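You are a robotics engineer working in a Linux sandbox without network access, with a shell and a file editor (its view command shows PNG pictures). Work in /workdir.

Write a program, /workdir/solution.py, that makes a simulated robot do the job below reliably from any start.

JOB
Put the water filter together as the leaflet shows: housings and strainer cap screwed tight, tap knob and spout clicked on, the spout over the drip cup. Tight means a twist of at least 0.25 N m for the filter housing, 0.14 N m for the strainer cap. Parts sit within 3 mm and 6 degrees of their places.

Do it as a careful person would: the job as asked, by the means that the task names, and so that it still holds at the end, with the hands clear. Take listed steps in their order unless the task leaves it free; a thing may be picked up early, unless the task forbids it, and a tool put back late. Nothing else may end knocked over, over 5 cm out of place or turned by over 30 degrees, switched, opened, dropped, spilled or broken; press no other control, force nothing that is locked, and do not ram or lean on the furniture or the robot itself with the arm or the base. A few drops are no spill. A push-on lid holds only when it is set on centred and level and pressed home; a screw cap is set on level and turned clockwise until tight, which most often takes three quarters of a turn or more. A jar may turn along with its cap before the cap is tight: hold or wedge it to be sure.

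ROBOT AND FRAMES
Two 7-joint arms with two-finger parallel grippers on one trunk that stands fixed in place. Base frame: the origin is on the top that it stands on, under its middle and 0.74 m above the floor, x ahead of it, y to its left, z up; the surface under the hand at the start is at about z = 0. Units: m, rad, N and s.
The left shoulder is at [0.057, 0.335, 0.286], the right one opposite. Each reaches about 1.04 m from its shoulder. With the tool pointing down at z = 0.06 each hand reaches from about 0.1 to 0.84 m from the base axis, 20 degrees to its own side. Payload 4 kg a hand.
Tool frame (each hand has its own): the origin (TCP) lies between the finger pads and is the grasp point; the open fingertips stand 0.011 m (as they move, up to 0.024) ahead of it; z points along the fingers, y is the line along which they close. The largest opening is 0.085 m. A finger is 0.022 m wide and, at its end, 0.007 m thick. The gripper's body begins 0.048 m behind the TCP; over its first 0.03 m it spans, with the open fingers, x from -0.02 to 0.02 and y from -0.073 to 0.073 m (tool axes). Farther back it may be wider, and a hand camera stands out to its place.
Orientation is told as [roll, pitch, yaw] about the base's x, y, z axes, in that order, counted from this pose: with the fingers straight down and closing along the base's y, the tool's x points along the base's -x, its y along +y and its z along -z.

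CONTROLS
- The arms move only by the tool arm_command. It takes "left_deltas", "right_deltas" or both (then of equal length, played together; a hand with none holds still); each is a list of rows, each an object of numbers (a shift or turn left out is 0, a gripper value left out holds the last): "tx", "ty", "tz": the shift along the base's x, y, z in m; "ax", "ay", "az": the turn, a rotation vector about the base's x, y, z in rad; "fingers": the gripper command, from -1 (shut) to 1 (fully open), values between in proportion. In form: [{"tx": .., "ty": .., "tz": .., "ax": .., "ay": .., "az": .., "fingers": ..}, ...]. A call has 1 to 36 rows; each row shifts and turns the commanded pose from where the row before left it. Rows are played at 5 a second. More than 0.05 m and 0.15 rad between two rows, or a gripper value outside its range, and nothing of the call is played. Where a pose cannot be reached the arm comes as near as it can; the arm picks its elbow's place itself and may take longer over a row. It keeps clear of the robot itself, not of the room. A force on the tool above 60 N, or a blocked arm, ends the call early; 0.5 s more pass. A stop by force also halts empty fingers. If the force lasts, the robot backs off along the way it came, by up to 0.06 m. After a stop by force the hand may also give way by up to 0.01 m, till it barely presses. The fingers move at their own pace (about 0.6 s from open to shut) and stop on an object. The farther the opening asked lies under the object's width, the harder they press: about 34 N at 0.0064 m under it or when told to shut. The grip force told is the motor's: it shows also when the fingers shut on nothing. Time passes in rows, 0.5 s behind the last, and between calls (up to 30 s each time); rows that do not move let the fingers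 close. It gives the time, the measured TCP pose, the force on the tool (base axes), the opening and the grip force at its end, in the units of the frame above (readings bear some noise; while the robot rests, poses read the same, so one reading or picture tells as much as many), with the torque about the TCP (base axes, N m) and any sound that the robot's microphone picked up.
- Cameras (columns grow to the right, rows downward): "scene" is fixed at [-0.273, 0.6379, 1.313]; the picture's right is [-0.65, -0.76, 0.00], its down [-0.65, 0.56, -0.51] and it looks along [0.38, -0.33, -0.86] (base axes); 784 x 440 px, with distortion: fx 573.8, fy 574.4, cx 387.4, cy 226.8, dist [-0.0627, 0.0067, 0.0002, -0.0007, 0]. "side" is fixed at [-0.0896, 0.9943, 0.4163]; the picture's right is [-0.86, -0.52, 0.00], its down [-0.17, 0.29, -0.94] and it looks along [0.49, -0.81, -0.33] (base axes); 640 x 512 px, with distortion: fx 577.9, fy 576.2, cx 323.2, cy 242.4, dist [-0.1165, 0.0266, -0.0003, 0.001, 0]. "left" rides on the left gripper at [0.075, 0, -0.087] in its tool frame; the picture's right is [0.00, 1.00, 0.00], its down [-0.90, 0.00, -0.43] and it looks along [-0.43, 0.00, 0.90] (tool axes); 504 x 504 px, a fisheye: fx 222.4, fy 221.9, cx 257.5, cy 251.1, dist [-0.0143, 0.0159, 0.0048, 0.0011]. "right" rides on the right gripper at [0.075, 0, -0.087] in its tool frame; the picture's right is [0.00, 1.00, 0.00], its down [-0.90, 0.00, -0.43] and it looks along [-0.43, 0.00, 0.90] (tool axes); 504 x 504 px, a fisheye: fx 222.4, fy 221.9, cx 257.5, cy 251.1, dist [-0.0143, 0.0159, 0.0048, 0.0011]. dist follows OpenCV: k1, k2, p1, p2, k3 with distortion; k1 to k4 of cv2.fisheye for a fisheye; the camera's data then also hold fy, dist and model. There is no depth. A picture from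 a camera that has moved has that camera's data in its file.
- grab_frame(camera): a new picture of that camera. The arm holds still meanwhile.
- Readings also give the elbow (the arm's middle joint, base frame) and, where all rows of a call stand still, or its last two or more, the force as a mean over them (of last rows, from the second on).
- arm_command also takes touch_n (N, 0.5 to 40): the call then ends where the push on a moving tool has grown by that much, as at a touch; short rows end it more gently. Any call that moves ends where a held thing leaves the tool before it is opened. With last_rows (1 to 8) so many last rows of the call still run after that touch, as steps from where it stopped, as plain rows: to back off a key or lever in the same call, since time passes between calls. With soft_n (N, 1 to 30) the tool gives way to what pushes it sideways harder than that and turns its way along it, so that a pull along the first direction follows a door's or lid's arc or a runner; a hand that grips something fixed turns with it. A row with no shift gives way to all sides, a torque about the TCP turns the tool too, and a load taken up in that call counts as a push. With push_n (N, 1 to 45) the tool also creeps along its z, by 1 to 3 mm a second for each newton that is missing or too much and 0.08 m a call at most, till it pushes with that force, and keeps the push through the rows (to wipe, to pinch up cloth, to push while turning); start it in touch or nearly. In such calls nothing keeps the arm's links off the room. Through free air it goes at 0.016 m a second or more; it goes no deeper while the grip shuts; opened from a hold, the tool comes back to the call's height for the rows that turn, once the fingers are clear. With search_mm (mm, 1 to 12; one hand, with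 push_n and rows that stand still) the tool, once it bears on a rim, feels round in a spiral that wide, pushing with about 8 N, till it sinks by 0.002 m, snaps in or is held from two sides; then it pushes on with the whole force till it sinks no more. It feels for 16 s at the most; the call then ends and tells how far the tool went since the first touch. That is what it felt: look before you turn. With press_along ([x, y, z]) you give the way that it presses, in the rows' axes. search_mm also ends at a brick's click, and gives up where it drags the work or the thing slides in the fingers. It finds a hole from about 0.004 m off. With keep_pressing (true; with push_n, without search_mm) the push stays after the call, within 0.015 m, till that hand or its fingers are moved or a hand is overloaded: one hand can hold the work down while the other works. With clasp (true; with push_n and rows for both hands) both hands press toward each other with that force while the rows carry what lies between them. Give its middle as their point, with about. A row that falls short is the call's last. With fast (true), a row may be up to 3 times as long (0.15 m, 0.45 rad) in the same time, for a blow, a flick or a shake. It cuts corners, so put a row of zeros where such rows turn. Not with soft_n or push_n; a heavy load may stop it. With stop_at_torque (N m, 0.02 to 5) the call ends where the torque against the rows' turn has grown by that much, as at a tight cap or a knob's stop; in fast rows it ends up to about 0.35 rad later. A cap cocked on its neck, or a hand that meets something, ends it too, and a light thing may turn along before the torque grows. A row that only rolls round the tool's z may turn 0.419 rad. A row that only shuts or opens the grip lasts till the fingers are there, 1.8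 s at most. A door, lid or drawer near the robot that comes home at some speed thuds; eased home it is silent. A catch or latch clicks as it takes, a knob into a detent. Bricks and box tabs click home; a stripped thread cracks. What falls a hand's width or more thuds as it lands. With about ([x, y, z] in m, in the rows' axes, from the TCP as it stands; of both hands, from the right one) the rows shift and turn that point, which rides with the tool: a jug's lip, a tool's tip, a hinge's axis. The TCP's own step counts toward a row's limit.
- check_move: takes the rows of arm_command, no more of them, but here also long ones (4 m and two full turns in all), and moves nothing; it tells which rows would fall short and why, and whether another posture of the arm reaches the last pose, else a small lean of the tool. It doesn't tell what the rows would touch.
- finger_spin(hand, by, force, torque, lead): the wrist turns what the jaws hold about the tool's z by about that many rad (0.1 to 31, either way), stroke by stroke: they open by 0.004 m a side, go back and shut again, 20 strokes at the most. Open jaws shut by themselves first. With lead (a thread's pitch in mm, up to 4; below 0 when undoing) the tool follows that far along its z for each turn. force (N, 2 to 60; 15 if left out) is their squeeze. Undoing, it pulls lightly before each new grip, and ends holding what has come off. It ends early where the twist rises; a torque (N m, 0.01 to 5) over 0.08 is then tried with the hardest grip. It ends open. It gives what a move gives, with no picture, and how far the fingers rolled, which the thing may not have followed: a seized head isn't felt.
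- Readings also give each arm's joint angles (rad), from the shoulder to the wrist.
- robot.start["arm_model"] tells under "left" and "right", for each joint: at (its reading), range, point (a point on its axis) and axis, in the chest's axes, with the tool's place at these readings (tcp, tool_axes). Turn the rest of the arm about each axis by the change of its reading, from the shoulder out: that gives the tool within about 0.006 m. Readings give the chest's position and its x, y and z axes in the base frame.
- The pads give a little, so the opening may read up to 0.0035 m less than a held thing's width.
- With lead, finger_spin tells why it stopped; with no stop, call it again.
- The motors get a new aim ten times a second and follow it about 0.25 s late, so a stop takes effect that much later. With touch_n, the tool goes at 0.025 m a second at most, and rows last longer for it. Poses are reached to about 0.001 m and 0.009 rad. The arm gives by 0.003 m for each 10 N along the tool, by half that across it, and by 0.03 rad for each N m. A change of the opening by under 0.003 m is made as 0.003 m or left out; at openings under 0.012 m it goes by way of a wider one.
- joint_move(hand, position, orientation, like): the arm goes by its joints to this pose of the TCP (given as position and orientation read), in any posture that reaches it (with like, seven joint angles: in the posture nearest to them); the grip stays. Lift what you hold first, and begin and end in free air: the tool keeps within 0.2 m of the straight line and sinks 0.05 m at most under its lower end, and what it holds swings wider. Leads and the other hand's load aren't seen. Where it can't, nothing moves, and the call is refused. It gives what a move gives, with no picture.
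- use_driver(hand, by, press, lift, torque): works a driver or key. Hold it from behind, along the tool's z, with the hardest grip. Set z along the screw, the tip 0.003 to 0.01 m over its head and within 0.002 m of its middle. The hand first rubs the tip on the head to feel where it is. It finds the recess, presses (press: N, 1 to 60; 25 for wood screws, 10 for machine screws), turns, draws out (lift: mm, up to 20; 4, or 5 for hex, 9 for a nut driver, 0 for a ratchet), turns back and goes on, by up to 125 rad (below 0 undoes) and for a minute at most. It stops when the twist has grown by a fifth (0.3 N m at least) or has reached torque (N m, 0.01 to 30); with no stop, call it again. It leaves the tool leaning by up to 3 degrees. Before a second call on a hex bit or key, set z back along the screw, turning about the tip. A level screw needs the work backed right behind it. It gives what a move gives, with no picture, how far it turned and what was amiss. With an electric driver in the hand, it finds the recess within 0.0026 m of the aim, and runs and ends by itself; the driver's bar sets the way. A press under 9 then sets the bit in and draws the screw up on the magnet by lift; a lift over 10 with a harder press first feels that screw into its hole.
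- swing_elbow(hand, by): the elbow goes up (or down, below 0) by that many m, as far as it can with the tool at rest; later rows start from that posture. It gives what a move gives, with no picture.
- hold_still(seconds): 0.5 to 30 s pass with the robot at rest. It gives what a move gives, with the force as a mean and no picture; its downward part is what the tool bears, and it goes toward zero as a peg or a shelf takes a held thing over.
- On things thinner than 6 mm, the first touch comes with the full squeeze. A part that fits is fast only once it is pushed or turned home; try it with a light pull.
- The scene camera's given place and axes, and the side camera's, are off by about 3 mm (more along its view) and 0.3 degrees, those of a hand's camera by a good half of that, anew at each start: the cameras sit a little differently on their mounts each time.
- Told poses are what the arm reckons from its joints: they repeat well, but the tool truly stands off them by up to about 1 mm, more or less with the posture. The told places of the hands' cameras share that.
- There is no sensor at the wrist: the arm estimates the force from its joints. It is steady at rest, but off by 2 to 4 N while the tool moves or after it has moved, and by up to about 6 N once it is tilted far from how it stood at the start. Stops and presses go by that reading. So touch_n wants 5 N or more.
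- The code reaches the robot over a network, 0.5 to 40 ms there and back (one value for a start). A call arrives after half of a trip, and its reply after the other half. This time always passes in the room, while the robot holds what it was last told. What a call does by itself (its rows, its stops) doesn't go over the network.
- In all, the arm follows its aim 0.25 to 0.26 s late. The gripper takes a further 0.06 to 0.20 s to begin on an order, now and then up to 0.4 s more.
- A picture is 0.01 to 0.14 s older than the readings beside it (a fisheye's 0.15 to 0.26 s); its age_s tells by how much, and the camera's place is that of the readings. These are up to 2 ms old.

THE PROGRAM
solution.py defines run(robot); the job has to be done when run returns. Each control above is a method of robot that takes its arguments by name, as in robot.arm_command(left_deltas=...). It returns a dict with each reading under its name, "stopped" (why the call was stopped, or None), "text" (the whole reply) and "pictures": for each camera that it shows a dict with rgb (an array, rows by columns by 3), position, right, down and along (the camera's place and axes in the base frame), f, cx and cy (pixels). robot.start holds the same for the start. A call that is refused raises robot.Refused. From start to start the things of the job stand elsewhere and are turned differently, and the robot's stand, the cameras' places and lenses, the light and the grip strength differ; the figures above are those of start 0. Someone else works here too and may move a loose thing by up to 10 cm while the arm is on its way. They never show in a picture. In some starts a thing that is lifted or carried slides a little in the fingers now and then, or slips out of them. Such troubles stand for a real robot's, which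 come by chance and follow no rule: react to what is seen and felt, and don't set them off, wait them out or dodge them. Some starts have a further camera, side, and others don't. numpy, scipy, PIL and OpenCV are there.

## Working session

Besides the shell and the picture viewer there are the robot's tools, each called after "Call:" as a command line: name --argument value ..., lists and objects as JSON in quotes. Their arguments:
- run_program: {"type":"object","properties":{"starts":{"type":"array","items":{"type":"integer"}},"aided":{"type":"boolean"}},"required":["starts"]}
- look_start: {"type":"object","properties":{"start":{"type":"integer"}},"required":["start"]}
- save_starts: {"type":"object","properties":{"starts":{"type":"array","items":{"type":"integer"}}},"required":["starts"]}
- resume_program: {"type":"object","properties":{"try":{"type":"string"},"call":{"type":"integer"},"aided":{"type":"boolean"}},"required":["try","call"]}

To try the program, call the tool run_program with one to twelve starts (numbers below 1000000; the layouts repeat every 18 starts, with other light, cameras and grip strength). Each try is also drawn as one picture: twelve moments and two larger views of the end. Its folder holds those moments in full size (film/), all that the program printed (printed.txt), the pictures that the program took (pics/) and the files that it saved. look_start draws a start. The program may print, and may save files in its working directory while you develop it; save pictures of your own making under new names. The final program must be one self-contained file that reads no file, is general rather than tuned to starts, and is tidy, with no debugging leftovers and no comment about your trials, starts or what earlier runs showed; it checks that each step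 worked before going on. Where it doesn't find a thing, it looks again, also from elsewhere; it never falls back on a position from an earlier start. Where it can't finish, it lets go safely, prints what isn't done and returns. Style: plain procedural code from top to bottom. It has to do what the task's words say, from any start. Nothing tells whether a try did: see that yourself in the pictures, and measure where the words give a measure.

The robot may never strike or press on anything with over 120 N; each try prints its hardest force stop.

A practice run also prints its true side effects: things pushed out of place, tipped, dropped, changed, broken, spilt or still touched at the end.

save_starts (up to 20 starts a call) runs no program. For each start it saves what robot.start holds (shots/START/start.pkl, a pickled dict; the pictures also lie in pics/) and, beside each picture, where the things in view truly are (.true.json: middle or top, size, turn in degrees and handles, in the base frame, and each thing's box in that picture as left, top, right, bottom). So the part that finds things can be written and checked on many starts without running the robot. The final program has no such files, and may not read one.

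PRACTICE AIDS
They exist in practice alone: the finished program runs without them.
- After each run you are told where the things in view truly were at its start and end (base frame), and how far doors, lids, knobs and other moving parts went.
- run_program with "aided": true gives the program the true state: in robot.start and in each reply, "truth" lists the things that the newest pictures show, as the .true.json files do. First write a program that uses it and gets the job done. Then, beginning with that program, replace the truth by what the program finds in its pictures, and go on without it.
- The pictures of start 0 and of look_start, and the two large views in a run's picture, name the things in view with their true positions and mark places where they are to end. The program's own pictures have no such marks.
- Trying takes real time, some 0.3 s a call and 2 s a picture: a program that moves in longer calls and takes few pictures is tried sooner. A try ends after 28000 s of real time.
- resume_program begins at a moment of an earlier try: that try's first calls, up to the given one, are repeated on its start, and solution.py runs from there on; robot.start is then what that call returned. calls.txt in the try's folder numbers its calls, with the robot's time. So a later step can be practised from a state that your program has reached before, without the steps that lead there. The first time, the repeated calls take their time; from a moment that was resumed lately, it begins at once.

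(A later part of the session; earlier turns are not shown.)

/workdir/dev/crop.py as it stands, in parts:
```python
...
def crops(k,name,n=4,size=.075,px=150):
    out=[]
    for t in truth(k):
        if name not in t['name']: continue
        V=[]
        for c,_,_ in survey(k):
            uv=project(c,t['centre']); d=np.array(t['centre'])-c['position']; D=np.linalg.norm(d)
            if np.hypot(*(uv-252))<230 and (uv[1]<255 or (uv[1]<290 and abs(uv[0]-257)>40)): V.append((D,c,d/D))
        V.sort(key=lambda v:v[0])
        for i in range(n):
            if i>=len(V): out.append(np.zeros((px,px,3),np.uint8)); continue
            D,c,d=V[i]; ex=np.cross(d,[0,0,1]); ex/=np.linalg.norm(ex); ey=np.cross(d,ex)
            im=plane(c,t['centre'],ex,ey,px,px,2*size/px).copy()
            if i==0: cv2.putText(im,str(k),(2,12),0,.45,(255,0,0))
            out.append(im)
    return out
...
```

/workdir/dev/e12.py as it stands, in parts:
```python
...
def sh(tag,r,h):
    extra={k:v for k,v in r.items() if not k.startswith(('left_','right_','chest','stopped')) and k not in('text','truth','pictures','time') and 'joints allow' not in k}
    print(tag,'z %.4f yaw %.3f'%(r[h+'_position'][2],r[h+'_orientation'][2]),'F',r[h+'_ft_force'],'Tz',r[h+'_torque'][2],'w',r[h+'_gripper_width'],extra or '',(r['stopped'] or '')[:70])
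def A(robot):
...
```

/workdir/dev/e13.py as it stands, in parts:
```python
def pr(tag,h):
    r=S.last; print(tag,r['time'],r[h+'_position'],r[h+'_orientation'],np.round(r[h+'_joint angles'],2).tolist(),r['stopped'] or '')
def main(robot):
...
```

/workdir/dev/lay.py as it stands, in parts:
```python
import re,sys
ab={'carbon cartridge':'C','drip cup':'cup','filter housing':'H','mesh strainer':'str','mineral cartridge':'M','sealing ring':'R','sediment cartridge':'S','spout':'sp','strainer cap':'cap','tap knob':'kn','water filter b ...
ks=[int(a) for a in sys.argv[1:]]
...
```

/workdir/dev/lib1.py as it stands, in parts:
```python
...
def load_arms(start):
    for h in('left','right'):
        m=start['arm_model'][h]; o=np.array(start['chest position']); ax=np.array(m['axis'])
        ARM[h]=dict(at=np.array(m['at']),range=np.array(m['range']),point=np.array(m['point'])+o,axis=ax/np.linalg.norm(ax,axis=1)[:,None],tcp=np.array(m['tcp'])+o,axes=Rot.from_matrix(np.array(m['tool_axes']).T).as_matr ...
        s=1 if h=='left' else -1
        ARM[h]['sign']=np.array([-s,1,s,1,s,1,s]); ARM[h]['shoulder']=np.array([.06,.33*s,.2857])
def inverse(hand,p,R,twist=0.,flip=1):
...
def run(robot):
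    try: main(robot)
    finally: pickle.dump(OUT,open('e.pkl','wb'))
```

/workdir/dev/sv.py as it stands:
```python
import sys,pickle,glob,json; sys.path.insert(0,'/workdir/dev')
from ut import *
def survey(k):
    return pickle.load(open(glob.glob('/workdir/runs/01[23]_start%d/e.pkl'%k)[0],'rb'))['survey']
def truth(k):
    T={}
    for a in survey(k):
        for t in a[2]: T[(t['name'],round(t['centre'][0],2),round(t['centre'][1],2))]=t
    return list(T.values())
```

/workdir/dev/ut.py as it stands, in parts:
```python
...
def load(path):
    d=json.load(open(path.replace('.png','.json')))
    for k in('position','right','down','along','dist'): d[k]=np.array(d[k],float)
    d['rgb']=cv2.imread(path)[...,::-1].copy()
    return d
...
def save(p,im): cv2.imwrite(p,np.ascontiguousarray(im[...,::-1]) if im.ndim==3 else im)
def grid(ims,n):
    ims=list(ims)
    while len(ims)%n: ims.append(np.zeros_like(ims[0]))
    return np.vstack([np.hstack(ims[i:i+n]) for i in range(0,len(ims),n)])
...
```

```bash
mkdir -p /workdir/src; cd /workdir; cat > src/a_core.py <<'E'
"""Puts the water filter together, step by step as on its leaflet.

Both hand cameras survey the table. Every thing is found by fitting its outline to the pictures,
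and is looked at again just before it is gripped, while it is held and after it is let go.
"""
import itertools

import cv2
import numpy as np
from scipy.spatial.transform import Rotation

X, Y, Z = np.eye(3)
HANDS = ('left', 'right')
DOWN = np.diag([-1., 1., -1.])
OPEN = .0853

# What is known of the robot and the room; run() fills it.
W = {}


# ---------------------------------------------------------------- geometry

def unit(v):
    return v / (np.linalg.norm(v, axis=-1, keepdims=True) + 1e-12)


def spin(axis, angle):
    """Rotation matrices about one axis, for any array of angles."""
    cross = np.cross(np.eye(3), axis)
    angle = np.asarray(angle, float)[..., None, None]
    return np.eye(3) + np.sin(angle) * cross + (1 - np.cos(angle)) * (cross @ cross)


def turn(vector):
    return Rotation.from_rotvec(vector).as_matrix()


def turn_between(a, b):
    return Rotation.from_matrix(b @ a.T).as_rotvec()


def circle(n):
    return np.arange(n) * 2 * np.pi / n


def pose(p=(0, 0, 0), R=np.eye(3)):
    """4 x 4 poses from positions and rotations, which may be stacked."""
    p = np.asarray(p, float)
    T = np.zeros(np.broadcast_shapes(p.shape[:-1], R.shape[:-2]) + (4, 4))
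    T[..., :3, :3], T[..., :3, 3], T[..., 3, 3] = R, p, 1
    return T


def carry(T, points):
    """Points given in the frame T, in the frame that T is given in."""
    return np.asarray(points, float) @ np.swapaxes(T[..., :3, :3], -1, -2) + T[..., None, :3, 3]


def shifted(T, shift):
    moved = T.copy()
    moved[..., :3, 3] += shift
    return moved


def box(centre, half, R=np.eye(3)):
    return pose(centre, R), np.array(half, float)


def rod(a, b, radius):
    a, b = np.array(a, float), np.array(b, float)
    axis = unit(b - a)
    side = unit(np.cross(axis, (.3, .5, .7)))
    frame = pose((a + b) / 2, np.c_[side, np.cross(axis, side), axis])
    return frame, np.array([radius, np.linalg.norm(b - a) / 2])


def post(x, y, low, high, radius):
    return rod((x, y, low), (x, y, high), radius)


def gap(points, solids, far=.12):
    """Distance from each point to the nearest box or rod, negative inside; capped at far."""
    flat = points.reshape(-1, 3).astype(np.float32)
    nearest = np.full(len(flat), far, np.float32)
    for T, half in solids:
        extent = np.abs(T[:3, :3]) @ half[[0, -2, -1]] + far
        near = np.flatnonzero(np.abs(flat[:, 1] - T[1, 3]) < extent[1])
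        near = near[(np.abs(flat[near, 0] - T[0, 3]) < extent[0]) & (flat[near, 2] - T[2, 3] < extent[2])]
        local = np.abs(T[:3, :3].T @ (flat[near] - T[:3, 3]).T)
        if len(half) == 2:
            local = np.stack([np.hypot(local[0], local[1]), local[2]])
        out = local - half[:, None]
        distance = np.sqrt((np.maximum(out, 0) ** 2).sum(0)) + np.minimum(out.max(0), 0)
        nearest[near] = np.minimum(nearest[near], distance)
    return nearest.reshape(points.shape[:-1])


# ---------------------------------------------------------------- the robot's build

UPPER_ARM, FOREARM, WRIST = .4208, .3143, .3095
TRUNK = [post(0, 0, 0, .09, .05), box((-.022, 0, .101), (.099, .028, .013)),
         rod((0, 0, .11), (-.19, 0, .84), .019), post(.06, .33, 0, .34, .05), post(.06, -.33, 0, .34, .05)]


def load_arms(start):
    chest = np.array(start['chest position'])
    W['arm'] = {}
    for hand, side in zip(HANDS, (1, -1)):
        model = start['arm_model'][hand]
        axes = Rotation.from_matrix(np.array(model['tool_axes']).T).as_matrix()
        W['arm'][hand] = dict(at=np.array(model['at']), range=np.array(model['range']),
                              point=chest + model['point'], axis=unit(np.array(model['axis'])),
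                              tool=pose(chest + model['tcp'], axes), side=side,
                              shoulder=chest + (.06, .33 * side, 0),
                              sign=np.array([-side, 1, side, 1, side, 1, side]))


def forward(hand, q):
    """The tool's pose and the elbow's place for stacked joint angles."""
    arm = W['arm'][hand]
    T = np.eye(4)
    for i, (point, axis) in enumerate(zip(arm['point'], arm['axis'])):
        R = spin(axis, q[..., i] - arm['at'][i])
        T = T @ pose(point - R @ point, R)
        if i == 3:
            elbow = carry(T, [point])[..., 0, :]
    return T @ arm['tool'], elbow


def inverse(hand, T, flip):
    """Joint angles with the elbow up, and how far they keep from their limits (below 0: out of reach)."""
    arm = W['arm'][hand]
    R, aim = T[..., :3, :3], T[..., :3, 3]
    for _ in range(3):
        d = aim - WRIST * R[..., 2] - arm['shoulder']
        bend = np.arccos(np.clip(((d * d).sum(-1) - UPPER_ARM ** 2 - FOREARM ** 2) / (2 * UPPER_ARM * FOREARM), -1, 1))
        pan = np.arctan2(d[..., 1], d[..., 0])
        lean = (np.arctan2(np.hypot(d[..., 0], d[..., 1]), d[..., 2])
                - np.arctan2(FOREARM * np.sin(bend), UPPER_ARM + FOREARM * np.cos(bend)))
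        rest = np.swapaxes(spin(Z, pan) @ spin(Y, lean + bend), -1, -2) @ R @ np.diag([-1., -1., 1.])
        q = arm['sign'] * np.stack([pan, lean, 0 * pan, bend,
                                    np.arctan2(flip * rest[..., 1, 2], flip * rest[..., 0, 2]),
                                    flip * np.arccos(np.clip(rest[..., 2, 2], -1, 1)),
                                    np.arctan2(flip * rest[..., 2, 1], -flip * rest[..., 2, 0])], -1)
        miss = T[..., :3, 3] - forward(hand, q)[0][..., :3, 3]
        aim = aim + miss
    slack = np.minimum(q - arm['range'][:, 0], arm['range'][:, 1] - q).min(-1)
    return q, np.minimum(slack, bend - .35) - (np.linalg.norm(miss, axis=-1) > .003)


def tip(width):
    """How far the fingertips stand ahead of the TCP at this opening."""
    return .024 - .057 * (.995 - np.sqrt(1 - (width / .114 - .1) ** 2))


def finger_balls(width):
    """Balls (x, y, z, radius in the tool frame) that cover the two finger pads."""
    y, z = width / 2, tip(width)
    balls = [(x, y + out, z, 0) for x in (-.011, .011) for out in (0, .007)]
    balls += [(x, y + .0035, z - .0035, .0035) for x in (-.0075, 0, .0075)]
    balls += [(x, y + r, z - back, r) for x in (-.0065, .0065) for back, r in ((.011, .005), (.02, .0055), (.029, .0065))]
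    return np.array(balls + [(a, -b, c, r) for a, b, c, r in balls])


def hand_balls(width):
    """Balls that cover the finger links, the gripper's body, the camera and the wrist."""
    y, z, wide = width / 2, tip(width), width / OPEN
    knuckle, crank = np.array([y + .017, z - .051]), np.array([.053 + .006 * wide, -.064 - .024 * wide])
    balls = [(x, *place, .0145) for x in (-.004, .004) for place in (knuckle, (knuckle + crank) / 2, crank)]
    balls += [(0, y + .008, z - .041, .011), (0, .022, -.068, .021), (0, .03, -.092, .024),
              (-.05, .009, -.094, .015), (-.05, .009, -.11, .015), (.055, .026, -.152, .022), (.079, .006, -.1, .023)]
    balls += [(a, -b, c, r) for a, b, c, r in balls]
    balls += [(0, 0, -.068, .021), (.05, 0, -.125, .022), (0, 0, -.122, .042)]
    return np.array(balls + [(0, 0, back, .048) for back in (-.16, -.195, -.23, -.27, -.31)])


def robot_balls(hand, q, balls):
    """Centres and radii of the given tool-frame balls and of balls along the arm, for stacked joint angles."""
    T, elbow = forward(hand, q)
    wrist = T[..., :3, 3] - WRIST * T[..., :3, 2]
    along = np.linspace(0, 1, 7)[1:, None]
    links = [end[..., None, :] + along * (elbow - end)[..., None, :] for end in (W['arm'][hand]['shoulder'], wrist)]
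    return np.concatenate([carry(T, balls[:, :3]), *links], -2), np.r_[balls[:, 3], [.058] * 12]


E
cat > src/b_things.py <<'E'
# ---------------------------------------------------------------- the things

# Weights on the logarithms of red, green and blue: the sum drops by about 1 on leaving that colour.
WHITE, PALE, BLACK, GREY = (0, 0, 2.5), (0, 0, 5), (0, -1.4, 0), (0, -2.5, 0)
RED, TEAL, BLUE, BRASS, GREEN = (1.6, -1.6, 0), (-1.3, .6, .7), (-.6, -1.6, 2.2), (4, 0, -4), (-4, 8, -4)
PAPER, CHROME = (4, 0, 0), (4, -8, 4)


def outline(points, tangent, colour, face=(0, 0, 0), wall=(0, 0, 0), radius=0):
    """Rows of point, tangent, face normal, wall normal, colour and radius.

    A row is an edge in a picture if just one of face and wall is turned to the camera;
    a row with a radius is the side of a tube and always is.
    """
    return np.hstack([np.broadcast_to(np.array(a, float), (len(points), 3)) for a in (points, tangent, face, wall, colour)]
                     + [np.full((len(points), 1), radius)])


def rim(x, y, z, radius, colour, up=1, solid=True, n=28):
    """A circle with the colour inside it, or outside it if the radius is negative."""
    out = spin(Z, circle(n)) @ X
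    return outline((x, y, z) + abs(radius) * out, np.sign(radius) * up * np.cross(Z, out), colour, up * Z, out * solid)


def tube(points, radius, colour):
    tangent = unit(np.gradient(points, axis=0))
    return np.vstack([outline(points, way * tangent, colour, radius=radius) for way in (1, -1)])


def drum(low, high, radius, colour, x=0, y=0):
    axis = np.linspace((x, y, low + .003), (x, y, high - .003), max(2, int((high - low) / .006)))
    return np.vstack([rim(x, y, high, radius, colour), rim(x, y, low, radius, colour, -1), tube(axis, radius, colour)])


def panel(x, y, z, half_x, half_y, colour, step, solid=False):
    rows = []
    for out, along in ((X, Y), (Y, -X), (-X, -Y), (-Y, X)):
        depth, length = np.abs([out, along]) @ (half_x, half_y, 0)
        offsets = np.linspace(-1, 1, max(2, int(2 * length / step)))[:, None] * (length - min(step, length) / 2)
        rows.append(outline((x, y, z) + out * depth + offsets * along, along, colour, Z, out * solid))
    return np.vstack(rows)


def reframe(rows, T):
    return np.hstack([carry(T, rows[:, :3]), (rows[:, 3:12].reshape(-1, 3) @ T[:3, :3].T).reshape(-1, 9), rows[:, 12:]])


def round_part(radius, length, rows, **more):
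    return dict(radius=radius, half=length / 2, outline=np.vstack(rows),
                solids=[post(0, 0, -length / 2, length / 2, radius)], **more)


def cartridge(colour, hole):
    return round_part(.017, .095, [drum(-.0475, .0475, .017, colour)]
                      + [rim(0, 0, end * .0475, .0065, hole, end, False, 12) for end in (1, -1)], either_way=True)


# Places on the base, in its own frame: x runs along it, and z counts from the table.
DECK = .036
SOCKETS = [(x, .0335) for x in (-.12, -.04, .04)]
NECK, TAP, CUP_RING, SPOUT_SOCKET = (-.12, -.0505), (.04, -.0505), (.13, -.0385), (.13, .0415)

# The spout's own frame stands at the foot of its stem, and its outlet lies toward -x.
GOOSENECK = np.array([(0, 0, z) for z in np.arange(.06, .1, .006)]
                     + [(-.03 + .03 * np.cos(a), 0, .101 + .03 * np.sin(a)) for a in np.linspace(0, np.pi / 2, 8)]
                     + [(x, 0, .131) for x in np.arange(-.036, -.062, -.006)]
                     + [(-.065 - .015 * np.sin(a), 0, .116 + .015 * np.cos(a)) for a in np.linspace(0, np.pi / 2, 5)]
                     + [(-.08, 0, z) for z in (.11, .104, .098)])
SPOUT_ON_TRAY = pose((.101, -.06, .004), spin(Y, -.035))
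BOARD = pose((.0765, 0, .1325), spin(Y, -np.pi / 3))

KINDS = {
    'ring': round_part(.0275, .005, [tube(spin(Z, circle(32)) @ X * .025, .0025, RED)], either_way=True),
    'sediment cartridge': cartridge(WHITE, BLACK),
    'carbon cartridge': cartridge(BLACK, GREY),
    'mineral cartridge': cartridge(TEAL, BLACK),
    'housing': round_part(.027, .106, [drum(.034, .053, .027, WHITE), drum(-.053, -.037, .027, WHITE)]),
    'strainer': round_part(.0085, .032, [drum(-.016, .016, .0085, BRASS)], either_way=True),
    'cap': round_part(.018, .03, [drum(-.015, .015, .018, BLACK)]),
    'knob': round_part(.016, .022, [drum(-.011, .011, .016, BLUE)]),
    'cup': round_part(.024, .024, [rim(0, 0, .012, .024, WHITE, solid=False), rim(0, 0, .012, -.0205, WHITE, solid=False)]),
    'spout': dict(outline=np.vstack([tube(GOOSENECK, .005, CHROME), drum(.015, .05, .011, CHROME)]),
                  solids=[post(0, 0, 0, .056, .0115), post(0, 0, .056, .12, .006), post(-.08, 0, .09, .13, .006),
                          rod((0, 0, .11), (-.02, 0, .131), .007), rod((-.015, 0, .131), (-.08, 0, .131), .006)]),
    'base': dict(outline=np.vstack([panel(0, 0, DECK, .1675, .0775, PALE, .016, True),
                                    panel(-.04, -.0055, DECK, .026, .004, BLACK, .005),
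                                    panel(.04, -.0055, DECK, .026, .004, TEAL, .005),
                                    *[rim(*place, .054, .021, GREY, n=20) for place in SOCKETS],
                                    rim(*NECK, .058, .0094, GREY, solid=False, n=16),
                                    rim(*CUP_RING, .041, .0284, GREY),
                                    rim(*SPOUT_SOCKET, .053, .0066, BLACK, solid=False, n=16)]),
                 solids=[box((0, 0, DECK / 2), (.1675, .0775, DECK / 2)), *[post(*s, DECK, .054, .022) for s in SOCKETS],
                         post(*NECK, DECK, .058, .014), post(*TAP, DECK, .048, .004), post(*CUP_RING, DECK, .041, .0285),
                         post(*SPOUT_SOCKET, DECK, .053, .011)]),
    'tray': dict(outline=panel(0, 0, .012, .14, .11, GREEN, .016),
                 solids=[box((0, 0, .002), (.14, .11, .002))]
                 + [box((s * .138, 0, .006), (.002, .11, .006)) for s in (1, -1)]
                 + [box((0, s * .108, .006), (.14, .002, .006)) for s in (1, -1)]),
    'leaflet': dict(outline=reframe(panel(0, 0, 0, .153, .21, PAPER, .016), BOARD),
                    solids=[(BOARD @ pose((0, 0, -.06)), np.array([.155, .212, .062]))]),
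}


def solids_of(things):
    return [(thing['pose'] @ T, half) for thing in things for T, half in KINDS[thing['kind']]['solids']]


E
cat > src/c_vision.py <<'E'
# ---------------------------------------------------------------- pictures

def eye(view):
    """The camera's pose, corrected for how it sits on its mount."""
    return view['told'] @ W['mount'][view['hand']]


def project(view, points):
    T = eye(view)
    x, y, z = np.moveaxis((points - T[:3, 3]) @ T[:3, :3], -1, 0)
    off = np.hypot(x, y) + 1e-9
    angle = np.minimum(np.arctan2(off, z), 1.5)
    scale = angle * np.polyval(view['lens'], angle ** 2) / off
    return np.stack([x * scale, y * scale], -1) * view['focus'] + view['middle']


def make_view(picture, hand, readings):
    """A picture as logarithms of its colours, with a fourth layer that is 0 where it shows the robot."""
    axes = Rotation.from_matrix(np.c_[picture['right'], picture['down'], picture['along']]).as_matrix()
    view = dict(hand=hand, told=pose(picture['position'], axes), lens=np.r_[picture['dist'][::-1], 1],
                focus=np.array([picture['f'], picture['fy']]), middle=np.array([picture['cx'], picture['cy']]))
    clear = np.zeros(picture['rgb'].shape[:2], np.uint8)
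    cv2.circle(clear, view['middle'].astype(int), int(.475 * len(clear)), 1, -1)
    around = unit(np.array([d for d in itertools.product((-1, 0, 1), repeat=3) if any(d)]))
    for arm in HANDS:
        width = max(readings[arm + '_gripper_width'], 0)
        balls = np.vstack([finger_balls(width), hand_balls(width)])
        balls = balls[balls[:, 2] > (-.09 if arm == hand else -1)]
        for centre, radius in zip(*robot_balls(arm, np.array(readings[arm + '_joint angles']), balls)):
            blot(clear, view, centre + (radius + .001) * around)
    for T, half in TRUNK:
        for z in np.linspace(-1, 1, 12):
            section = around * np.r_[half[[0, -2]], 0] + (0, 0, z * half[-1])
            blot(clear, view, carry(T, np.vstack([section, section + (0, 0, half[-1] / 6 * (z < 1))])))
    view['image'] = np.dstack([np.log(picture['rgb'].astype(np.float32) + 10), cv2.erode(clear, np.ones((3, 3)))])
    return view


def blot(mask, view, points):
    """Clears the part of the mask that a small convex body covers."""
    T = eye(view)
    if (unit(points - T[:3, 3]) @ T[:3, 2]).max() > .3:
        cv2.fillConvexPoly(mask, cv2.convexHull(project(view, points).round().astype(np.int32)), 0)


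def sample(view, points):
    where = project(view, points).astype(np.float32)
    return cv2.remap(view['image'], where[..., 0], where[..., 1], cv2.INTER_LINEAR)


def silhouette(rows, camera):
    """The rows that are edges as seen from there: their places, outward directions and colours."""
    back = unit(camera - rows[:, :3])
    facing = (rows[:, 6:9] * back).sum(1)
    shown = (rows[:, 15] > 0) | ((facing > 0) != ((rows[:, 9:12] * back).sum(1) > 0))
    out = np.cross(rows[:, 3:6], back) * np.where((facing > 0) | (rows[:, 15] > 0), 1, -1)[:, None]
    shown &= np.linalg.norm(out, axis=1) > .3
    out = unit(out[shown])
    return rows[shown, :3] + out * rows[shown, 15:], out, rows[shown, 12:15]


def edges(thing, view, reach, others):
    """Looks across the thing's outline, reach pixels each way, for the edge in the picture.

    Gives for each point in plain sight its place, its outward direction, the size of a pixel there,
    how many pixels farther out the edge lies and how clear that edge is.
    """
    camera = eye(view)[:3, 3]
    points, out, colour = silhouette(reframe(KINDS[thing['kind']]['outline'], thing['pose']), camera)
    distance = np.linalg.norm(camera - points, axis=1)
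    line_of_sight = points[:, None] + np.geomspace(.006, .3, 22)[:, None] * ((camera - points) / distance[:, None])[:, None]
    keep = (gap(line_of_sight, others, .002) > .001).all(1) & (distance < .7)
    if not keep.any():
        return np.zeros((0, 3)), np.zeros((0, 3)), *np.zeros((3, 0))
    points, out, colour, pixel = points[keep], out[keep], colour[keep], distance[keep] / view['focus'][0]
    steps = np.arange(-reach - 2, reach + 2.1, .5)
    across = sample(view, points[:, None] + steps[:, None] * (out * pixel[:, None])[:, None])
    level = np.einsum('nsc,nc->ns', across[..., :3], colour)
    drop = level[:, :-6] - level[:, 6:]
    slope = (level[:, 1:-5] - level[:, 5:-1] + level[:, 2:-4] - level[:, 4:-2]) * .75
    steps = steps[3:-3]
    peak = (slope[:, 1:-1] >= slope[:, :-2]) & (slope[:, 1:-1] >= slope[:, 2:])
    merit = peak * np.minimum(slope[:, 1:-1], 1.2) * (1 - .4 * (steps[1:-1] / reach) ** 2)
    i, at = np.arange(len(points)), merit.argmax(1) + 1
    before, top, after = slope[i, at - 1], slope[i, at], slope[i, at + 1]
    offset = steps[at] + .25 * np.clip((after - before) / np.maximum(2 * top - before - after, 1e-6), -1, 1)
    clarity = np.clip(drop[i, at], 0, 1) * (merit[i, at - 1] > 0)
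    keep = across[:, len(steps) // 2 - 1:len(steps) // 2 + 8, 3].min(1) > .99
    clarity *= across[i, at, 3] * across[i, at + 6, 3]
    return points[keep], out[keep], pixel[keep], offset[keep], clarity[keep]


def normal_equations(thing, view, reach, others, centre):
    """Least-squares terms for a shift of the thing and a turn about the centre; wild points count little."""
    points, out, pixel, offset, clarity = edges(thing, view, reach, others)
    J = np.hstack([out, np.cross(points - centre, out)]) / pixel[:, None]
    weight = clarity ** 2 / (1 + (offset / (.35 * reach)) ** 2)
    return J.T @ (J * weight[:, None]), J.T @ (offset * weight)


def fit(thing, views, spread, others=(), reaches=(5, 4, 3, 2, 2), frame=None):
    """Moves the thing onto its outline in the pictures, and gives how well it then matches (0 to 1).

    spread tells how far it may be off: shifts along and turns about the axes of frame.
    """
    frame = pose(thing['pose'][:3, 3]) if frame is None else frame
    centre, axes = frame[:3, 3], np.kron(np.eye(2), frame[:3, :3])
    stiffness = axes @ np.diag(1 / np.square(spread)) @ axes.T
    moved = np.zeros(6)
    for reach in reaches:
        terms = [normal_equations(thing, view, reach, others, centre) for view in views]
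        step = np.linalg.solve(stiffness + sum(t[0] for t in terms), sum(t[1] for t in terms) - stiffness @ moved)
        thing['pose'] = pose(centre + step[:3], turn(step[3:])) @ shifted(thing['pose'], -centre)
        centre, moved = centre + step[:3], moved + step
    return match(thing, views, others)


def match(thing, views, others=()):
    """The share of the thing's outline that the pictures bear out; what is hardly seen gets little."""
    found = seen = 0
    for view in views:
        _, _, pixel, offset, clarity = edges(thing, view, 2, others)
        weight = np.minimum(1, .0015 / pixel) ** 2
        found += (weight * clarity * np.exp(-(offset / 1.8) ** 2)).sum()
        seen += weight.sum()
    return found / (seen + 6)


def calibrate(thing, views, others):
    """Finds how the hand cameras sit on their mounts, from views of one thing from many sides."""
    stiffness = np.diag(1 / np.square(np.r_[ON_TABLE, np.tile((.001, .001, .002, .002, .002, .002), 2)]))
    moved = np.zeros(18)
    for hand, at in zip(HANDS, (6, 12)):
        moved[at:at + 6] = np.r_[W['mount'][hand][:3, 3], turn_between(np.eye(3), W['mount'][hand][:3, :3])]
    for reach in (4, 3, 2, 2, 2):
        A, b = stiffness.copy(), -stiffness @ moved
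        centre = thing['pose'][:3, 3]
        for view in views:
            H, g = normal_equations(thing, view, reach, others, centre)
            R, lever = eye(view)[:3, :3], centre - eye(view)[:3, 3]
            J, at = np.eye(6, 18), 6 + 6 * HANDS.index(view['hand'])
            J[:, at:at + 6] = -np.block([[R, np.cross(R.T, lever).T], [np.zeros((3, 3)), R]])
            A, b = A + J.T @ H @ J, b + J.T @ g
        step = np.linalg.solve(A, b)
        moved += step
        thing['pose'] = pose(centre + step[:3], turn(step[3:6]) @ thing['pose'][:3, :3])
        for hand, at in zip(HANDS, (6, 12)):
            W['mount'][hand] = pose(moved[at:at + 3], turn(moved[at + 3:at + 6]))


# ---------------------------------------------------------------- finding things

ON_TABLE = (.02, .02, .0002, .0005, .0005, .3)


def top_view(scan, height, cell):
    """The scanned area as seen from straight above, sharp for what lies at this height."""
    key = round(height / .006), cell
    if key not in scan['maps']:
        low, high = scan['area']
        cells = np.ceil((high - low) / cell / 6).astype(int)
        x, y = np.meshgrid(*[low[i] + (np.arange(cells[i]) * 6 + 2.5) * cell for i in (0, 1)], indexing='ij')
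        points = np.stack([x, y, np.full_like(x, key[0] * .006)], -1)
        size = tuple(6 * cells[::-1])
        total, weights = 0, 1e-9
        for view in scan['views']:
            camera = eye(view)[:3, 3]
            sight = points[:, :, None] + np.linspace(.04, .7, 8)[:, None] * (camera - points)[:, :, None]
            weight = (gap(sight, scan['screens'], .002) > 0).all(-1) * unit(camera - points)[..., 2] ** 5
            where = cv2.resize(project(view, points).astype(np.float32), size)
            flat = cv2.remap(view['image'], where[..., 0], where[..., 1], cv2.INTER_LINEAR)
            weight = cv2.resize(weight.astype(np.float32), size) * flat[..., 3] * cv2.blur(flat[..., 3], (9, 9)) ** 4
            if weight.max() > 0:
                usual = np.median(flat[::4, ::4, :3][weight[::4, ::4] >= .2 * weight[::4, ::4].max()], 0)
                total, weights = total + (flat[..., :3] - usual) * weight[..., None], weights + weight[..., None]
        scan['maps'][key] = cv2.GaussianBlur(total / weights, (0, 0), .6)
    return scan['maps'][key]


def candidates(kind, stances, scan, cell, count):
    """The most likely poses of a thing in the scanned area; stances are its poses at x = y = 0."""
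    shape = np.array(top_view(scan, 0, cell).shape[:2])
    best, which, levels = np.full(shape, -9, np.float32), np.zeros(shape, int), {}
    border = int(.36 / cell)
    for n, stance in enumerate(stances):
        points, out, colours = silhouette(reframe(KINDS[kind]['outline'], stance), (.001, .002, 50))
        chosen = np.linspace(0, len(points) - 1, min(len(points), 60)).astype(int)
        total = np.zeros(shape, np.float32)
        for point, way, colour in zip(points[chosen], out[chosen], colours[chosen]):
            key = round(point[2] / .006), tuple(colour)
            if key not in levels:
                levels[key] = np.pad(top_view(scan, point[2], cell) @ colour.astype(np.float32), border, 'edge')
            (a, b), (c, d) = [border + np.round(point[:2] / cell + by * way[:2]).astype(int) for by in (-.8, 1.6)]
            drop = levels[key][a:a + shape[0], b:b + shape[1]] - levels[key][c:c + shape[0], d:d + shape[1]]
            total += np.clip(drop, -.3, .8, out=drop)
        total /= len(chosen)
        which[total > best] = n
        best = np.maximum(best, total)
    found = []
    for _ in range(count):
        i, j = np.unravel_index(best.argmax(), shape)
        found.append((best[i, j], shifted(stances[which[i, j]], np.r_[scan['area'][0] + cell * np.array([i, j]), 0])))
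        cv2.circle(best, (int(j), int(i)), 8, -9, -1)
    return found


E
cat > dev/off.py <<'E'
import sys,pickle,time; sys.path.insert(0,'/workdir/dev')
from sv import survey as load_survey, truth, save, grid
import glob
for f in sorted(glob.glob('/workdir/src/[a-y]_*.py')): exec(compile(open(f).read(),f,'exec'))
NAME={'sealing ring':'ring','filter housing':'housing','mesh strainer':'strainer','strainer cap':'cap','tap knob':'knob','drip cup':'cup','water filter base':'base','water filter leaflet':'leaflet','cartridge tray':'tray','spout tray':'tray'}
def true_pose(t):
    kind=NAME.get(t['name'],t['name']); c=np.array(t['centre']); y=np.radians(t['yaw'])
    if kind=='base': T=pose((*c[:2],0),spin(Z,y))
    elif kind=='tray': T=pose((*c[:2],0),spin(Z,y+np.pi/2))
    elif kind=='leaflet': T=pose((*c[:2],0),spin(Z,y+np.pi/2))@pose((-.0965,0,0))
    elif kind=='spout': T=pose((*c[:2],.004),spin(Z,y+np.pi/2))@pose((.040,0,0),spin(Y,-.035))
    elif t['tilt']>60: T=pose(c,spin(Z,y)@spin(Y,np.pi/2))
    else: T=pose(c)
    return dict(kind=kind,pose=T)
def setup(k):
    W.clear(); load_arms(pickle.load(open('/workdir/shots/%d/start.pkl'%k,'rb'))); W['mount']={h:np.eye(4) for h in HANDS}
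def views_of(k):
    return [make_view(p,HANDS[i//6],r) for i,(p,r,_) in enumerate(load_survey(k))]
def rgb_of(v,dim=True):
    im=np.exp(v['image'][...,:3])-10
    if dim: im=im*(1-.5*(1-v['image'][...,3:]))+(1-v['image'][...,3:])*np.array([60,0,60])
    return np.clip(im,0,255).astype(np.uint8)
def overlay(v,things,zoom=2,at=None,size=60,others=(),dim=True):
    im=rgb_of(v,dim); o=np.zeros(2)
    if at is not None:
        c=project(v,np.array(at,float)); o=np.round(c)-size; im=cv2.warpAffine(im,np.array([[1,0,-o[0]],[0,1,-o[1]]],float),(2*size,2*size))
    im=cv2.resize(im,None,fx=zoom,fy=zoom,interpolation=cv2.INTER_CUBIC)
    for t in things:
        P,out,px,off,cl=edges(t,v,2,others)
        for uv,c in zip((project(v,P)-o+.5)*zoom-.5,cl):
            cv2.circle(im,(int(uv[0]*16),int(uv[1]*16)),16,(255,255,0) if c>.4 else (255,0,255),-1,16,4)
    return im
E
python3 - <<'E'
exec(open('/workdir/dev/off.py').read())
setup(12); t=time.time(); V=views_of(12); print(time.time()-t)
T=[true_pose(t) for t in truth(12)]
L=solids_of([t for t in T if t['kind']=='leaflet'])
save('/workdir/dev/a.png',grid([overlay(V[i],T)[:760] for i in(1,2,6,11)],2))
E
```

```text
0.19335722923278809
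```

View /workdir/dev/a.png

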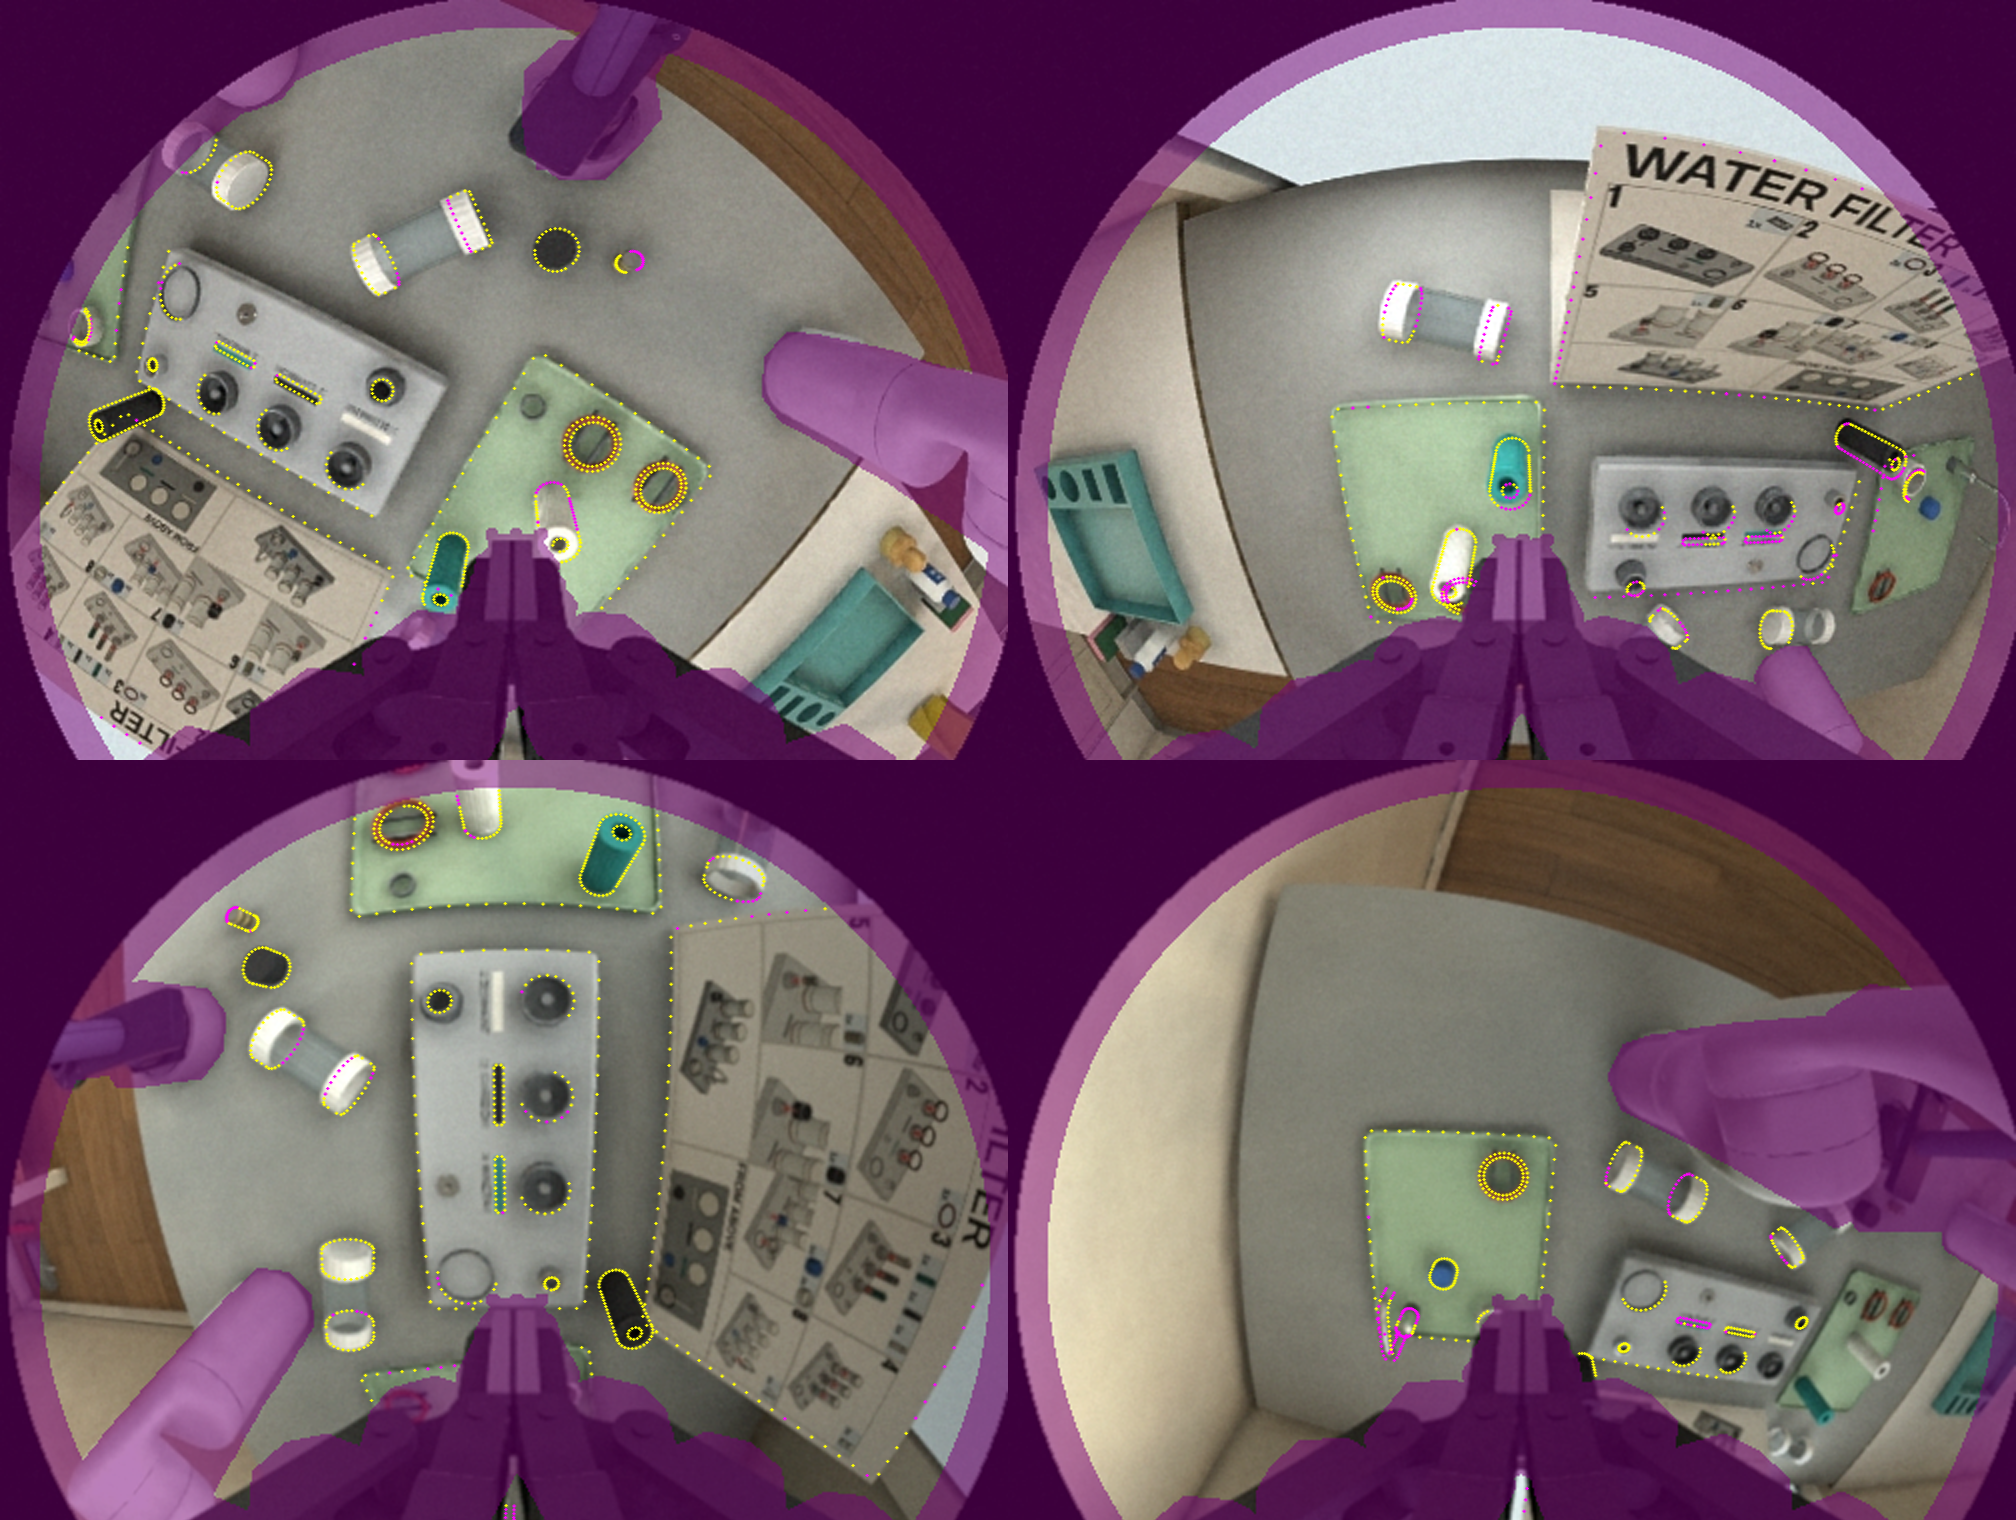

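```bash
cd /workdir; python3 - <<'E'
exec(open('/workdir/dev/off.py').read())
np.set_printoptions(precision=2,suppress=True,linewidth=200)
for k in (12,0,5):
    setup(k); V=views_of(k); T=[true_pose(t) for t in truth(k)]
    S=load_survey(k)
    for i,v in enumerate(V):
        told=v['told'].copy()
        for reach in (5,4,3,2,2):
            A=np.diag(1/np.square([.002,.002,.002,.02,.02,.02])); b=np.zeros(6)
            for t in T:
                if t['kind'] in('leaflet','spout','housing','tray'): continue
                H,g=normal_equations(t,v,reach,(),v['told'][:3,3]); A+=H; b+=g
            s=-np.linalg.solve(A,b); s[:3]=0; A2=A[3:,3:]; s[3:]=-np.linalg.solve(A2,b[3:])
            v['told'][:3,:3]=turn(s[3:])@v['told'][:3,:3]
        print(k,i,told[:3,:3].T@turn_between(told[:3,:3],v['told'][:3,:3])*1000, S[i][0]['age_s'],end=' | ' if i%3<2 else '\n')
E
python3 - <<'E'
exec(open('/workdir/dev/off.py').read())
acc=[[],[],[]]
for k in range(18):
    setup(k); V=views_of(k)
    for t in truth(k):
        t=true_pose(t)
        if t['kind']=='housing' and abs(t['pose'][2,2])<.5:
            fit(t,V,ON_TABLE)
            for v in V:
                c=eye(v)[:3,3]-t['pose'][:3,3]; a=t['pose'][:3,2]
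                if np.linalg.norm(c)<.47 and abs(unit(c)@a)<.25:
                    up=unit(c-a*(c@a)); side=np.cross(a,up)
                    g=t['pose'][:3,3]+np.arange(-.07,.07,.0005)[None,:,None]*a+np.arange(-.04,.04,.0005)[:,None,None]*side
                    g=g+up*np.sqrt(np.maximum(.027**2-np.arange(-.04,.04,.0005)**2,0))[:,None,None]
                    s=sample(v,g)
                    if s[...,3].min()>.9: acc[0].append(np.exp(s[...,:3])-10)
m=np.mean(acc[0],0); print(len(acc[0])); p=m[70:90].mean((0,2)); d=np.gradient(p)
from scipy.signal import find_peaks
print([round(-.07+.0005*i,4) for i in find_peaks(abs(d),height=1.5)[0]])
save('/workdir/dev/a.png',cv2.resize(m.astype(np.uint8),None,fx=3,fy=3))
E
```

```text
12 0 [-3.31  6.74  9.53] 0.22 | 12 1 [-1.16  1.45  5.8 ] 0.205 | 12 2 [-10.95   4.87   7.58] 0.203
12 3 [-9.19  3.29  7.64] 0.226 | 12 4 [-10.46   1.57  15.23] 0.228 | 12 5 [-5.02 -1.01  5.66] 0.216
12 6 [-2.76  2.31 -0.47] 0.229 | 12 7 [-2.07 -0.06 -2.95] 0.247 | 12 8 [-1.14  3.75 -1.54] 0.233
12 9 [-0.39  3.41 -3.02] 0.228 | 12 10 [ 1.19  3.83 -3.03] 0.23 | 12 11 [ 0.26  2.63 -6.36] 0.251
0 0 [-0.9   3.25  5.36] 0.216 | 0 1 [-3.91 -1.79  2.18] 0.23 | 0 2 [-6.52  2.44  3.51] 0.213
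0 3 [-5.79  1.98 11.72] 0.221 | 0 4 [-3.77  1.61  7.53] 0.218 | 0 5 [-2.79  1.51 -1.47] 0.226
0 6 [-7.93  3.81  1.88] 0.215 | 0 7 [-8.88  0.84  3.37] 0.229 | 0 8 [-6.26  3.55 -1.04] 0.212
0 9 [-5.39 -0.59 -0.22] 0.22 | 0 10 [-5.11 -0.67  0.16] 0.207 | 0 11 [-5.29  1.87  2.71] 0.214
5 0 [-5.12  0.24  1.36] 0.234 | 5 1 [-5.86  0.36  1.06] 0.202 | 5 2 [-1.18  2.1   2.09] 0.228
5 3 [-2.72 -1.46 -1.65] 0.224 | 5 4 [-1.41  3.51  1.49] 0.209 | 5 5 [-4.66  5.54  3.9 ] 0.214
5 6 [ 3.63 -3.21  1.51] 0.174 | 5 7 [ 3.55 -2.66  1.91] 0.177 | 5 8 [1.26 0.29 2.67] 0.179
5 9 [ 1.39 -1.03  0.36] 0.175 | 5 10 [ 4.75 -0.15  1.51] 0.16 | 5 11 [ 2.88 -1.14  2.35] 0.165
58
[np.float64(-0.0535), np.float64(-0.035), np.float64(0.03), np.float64(0.053)]
```

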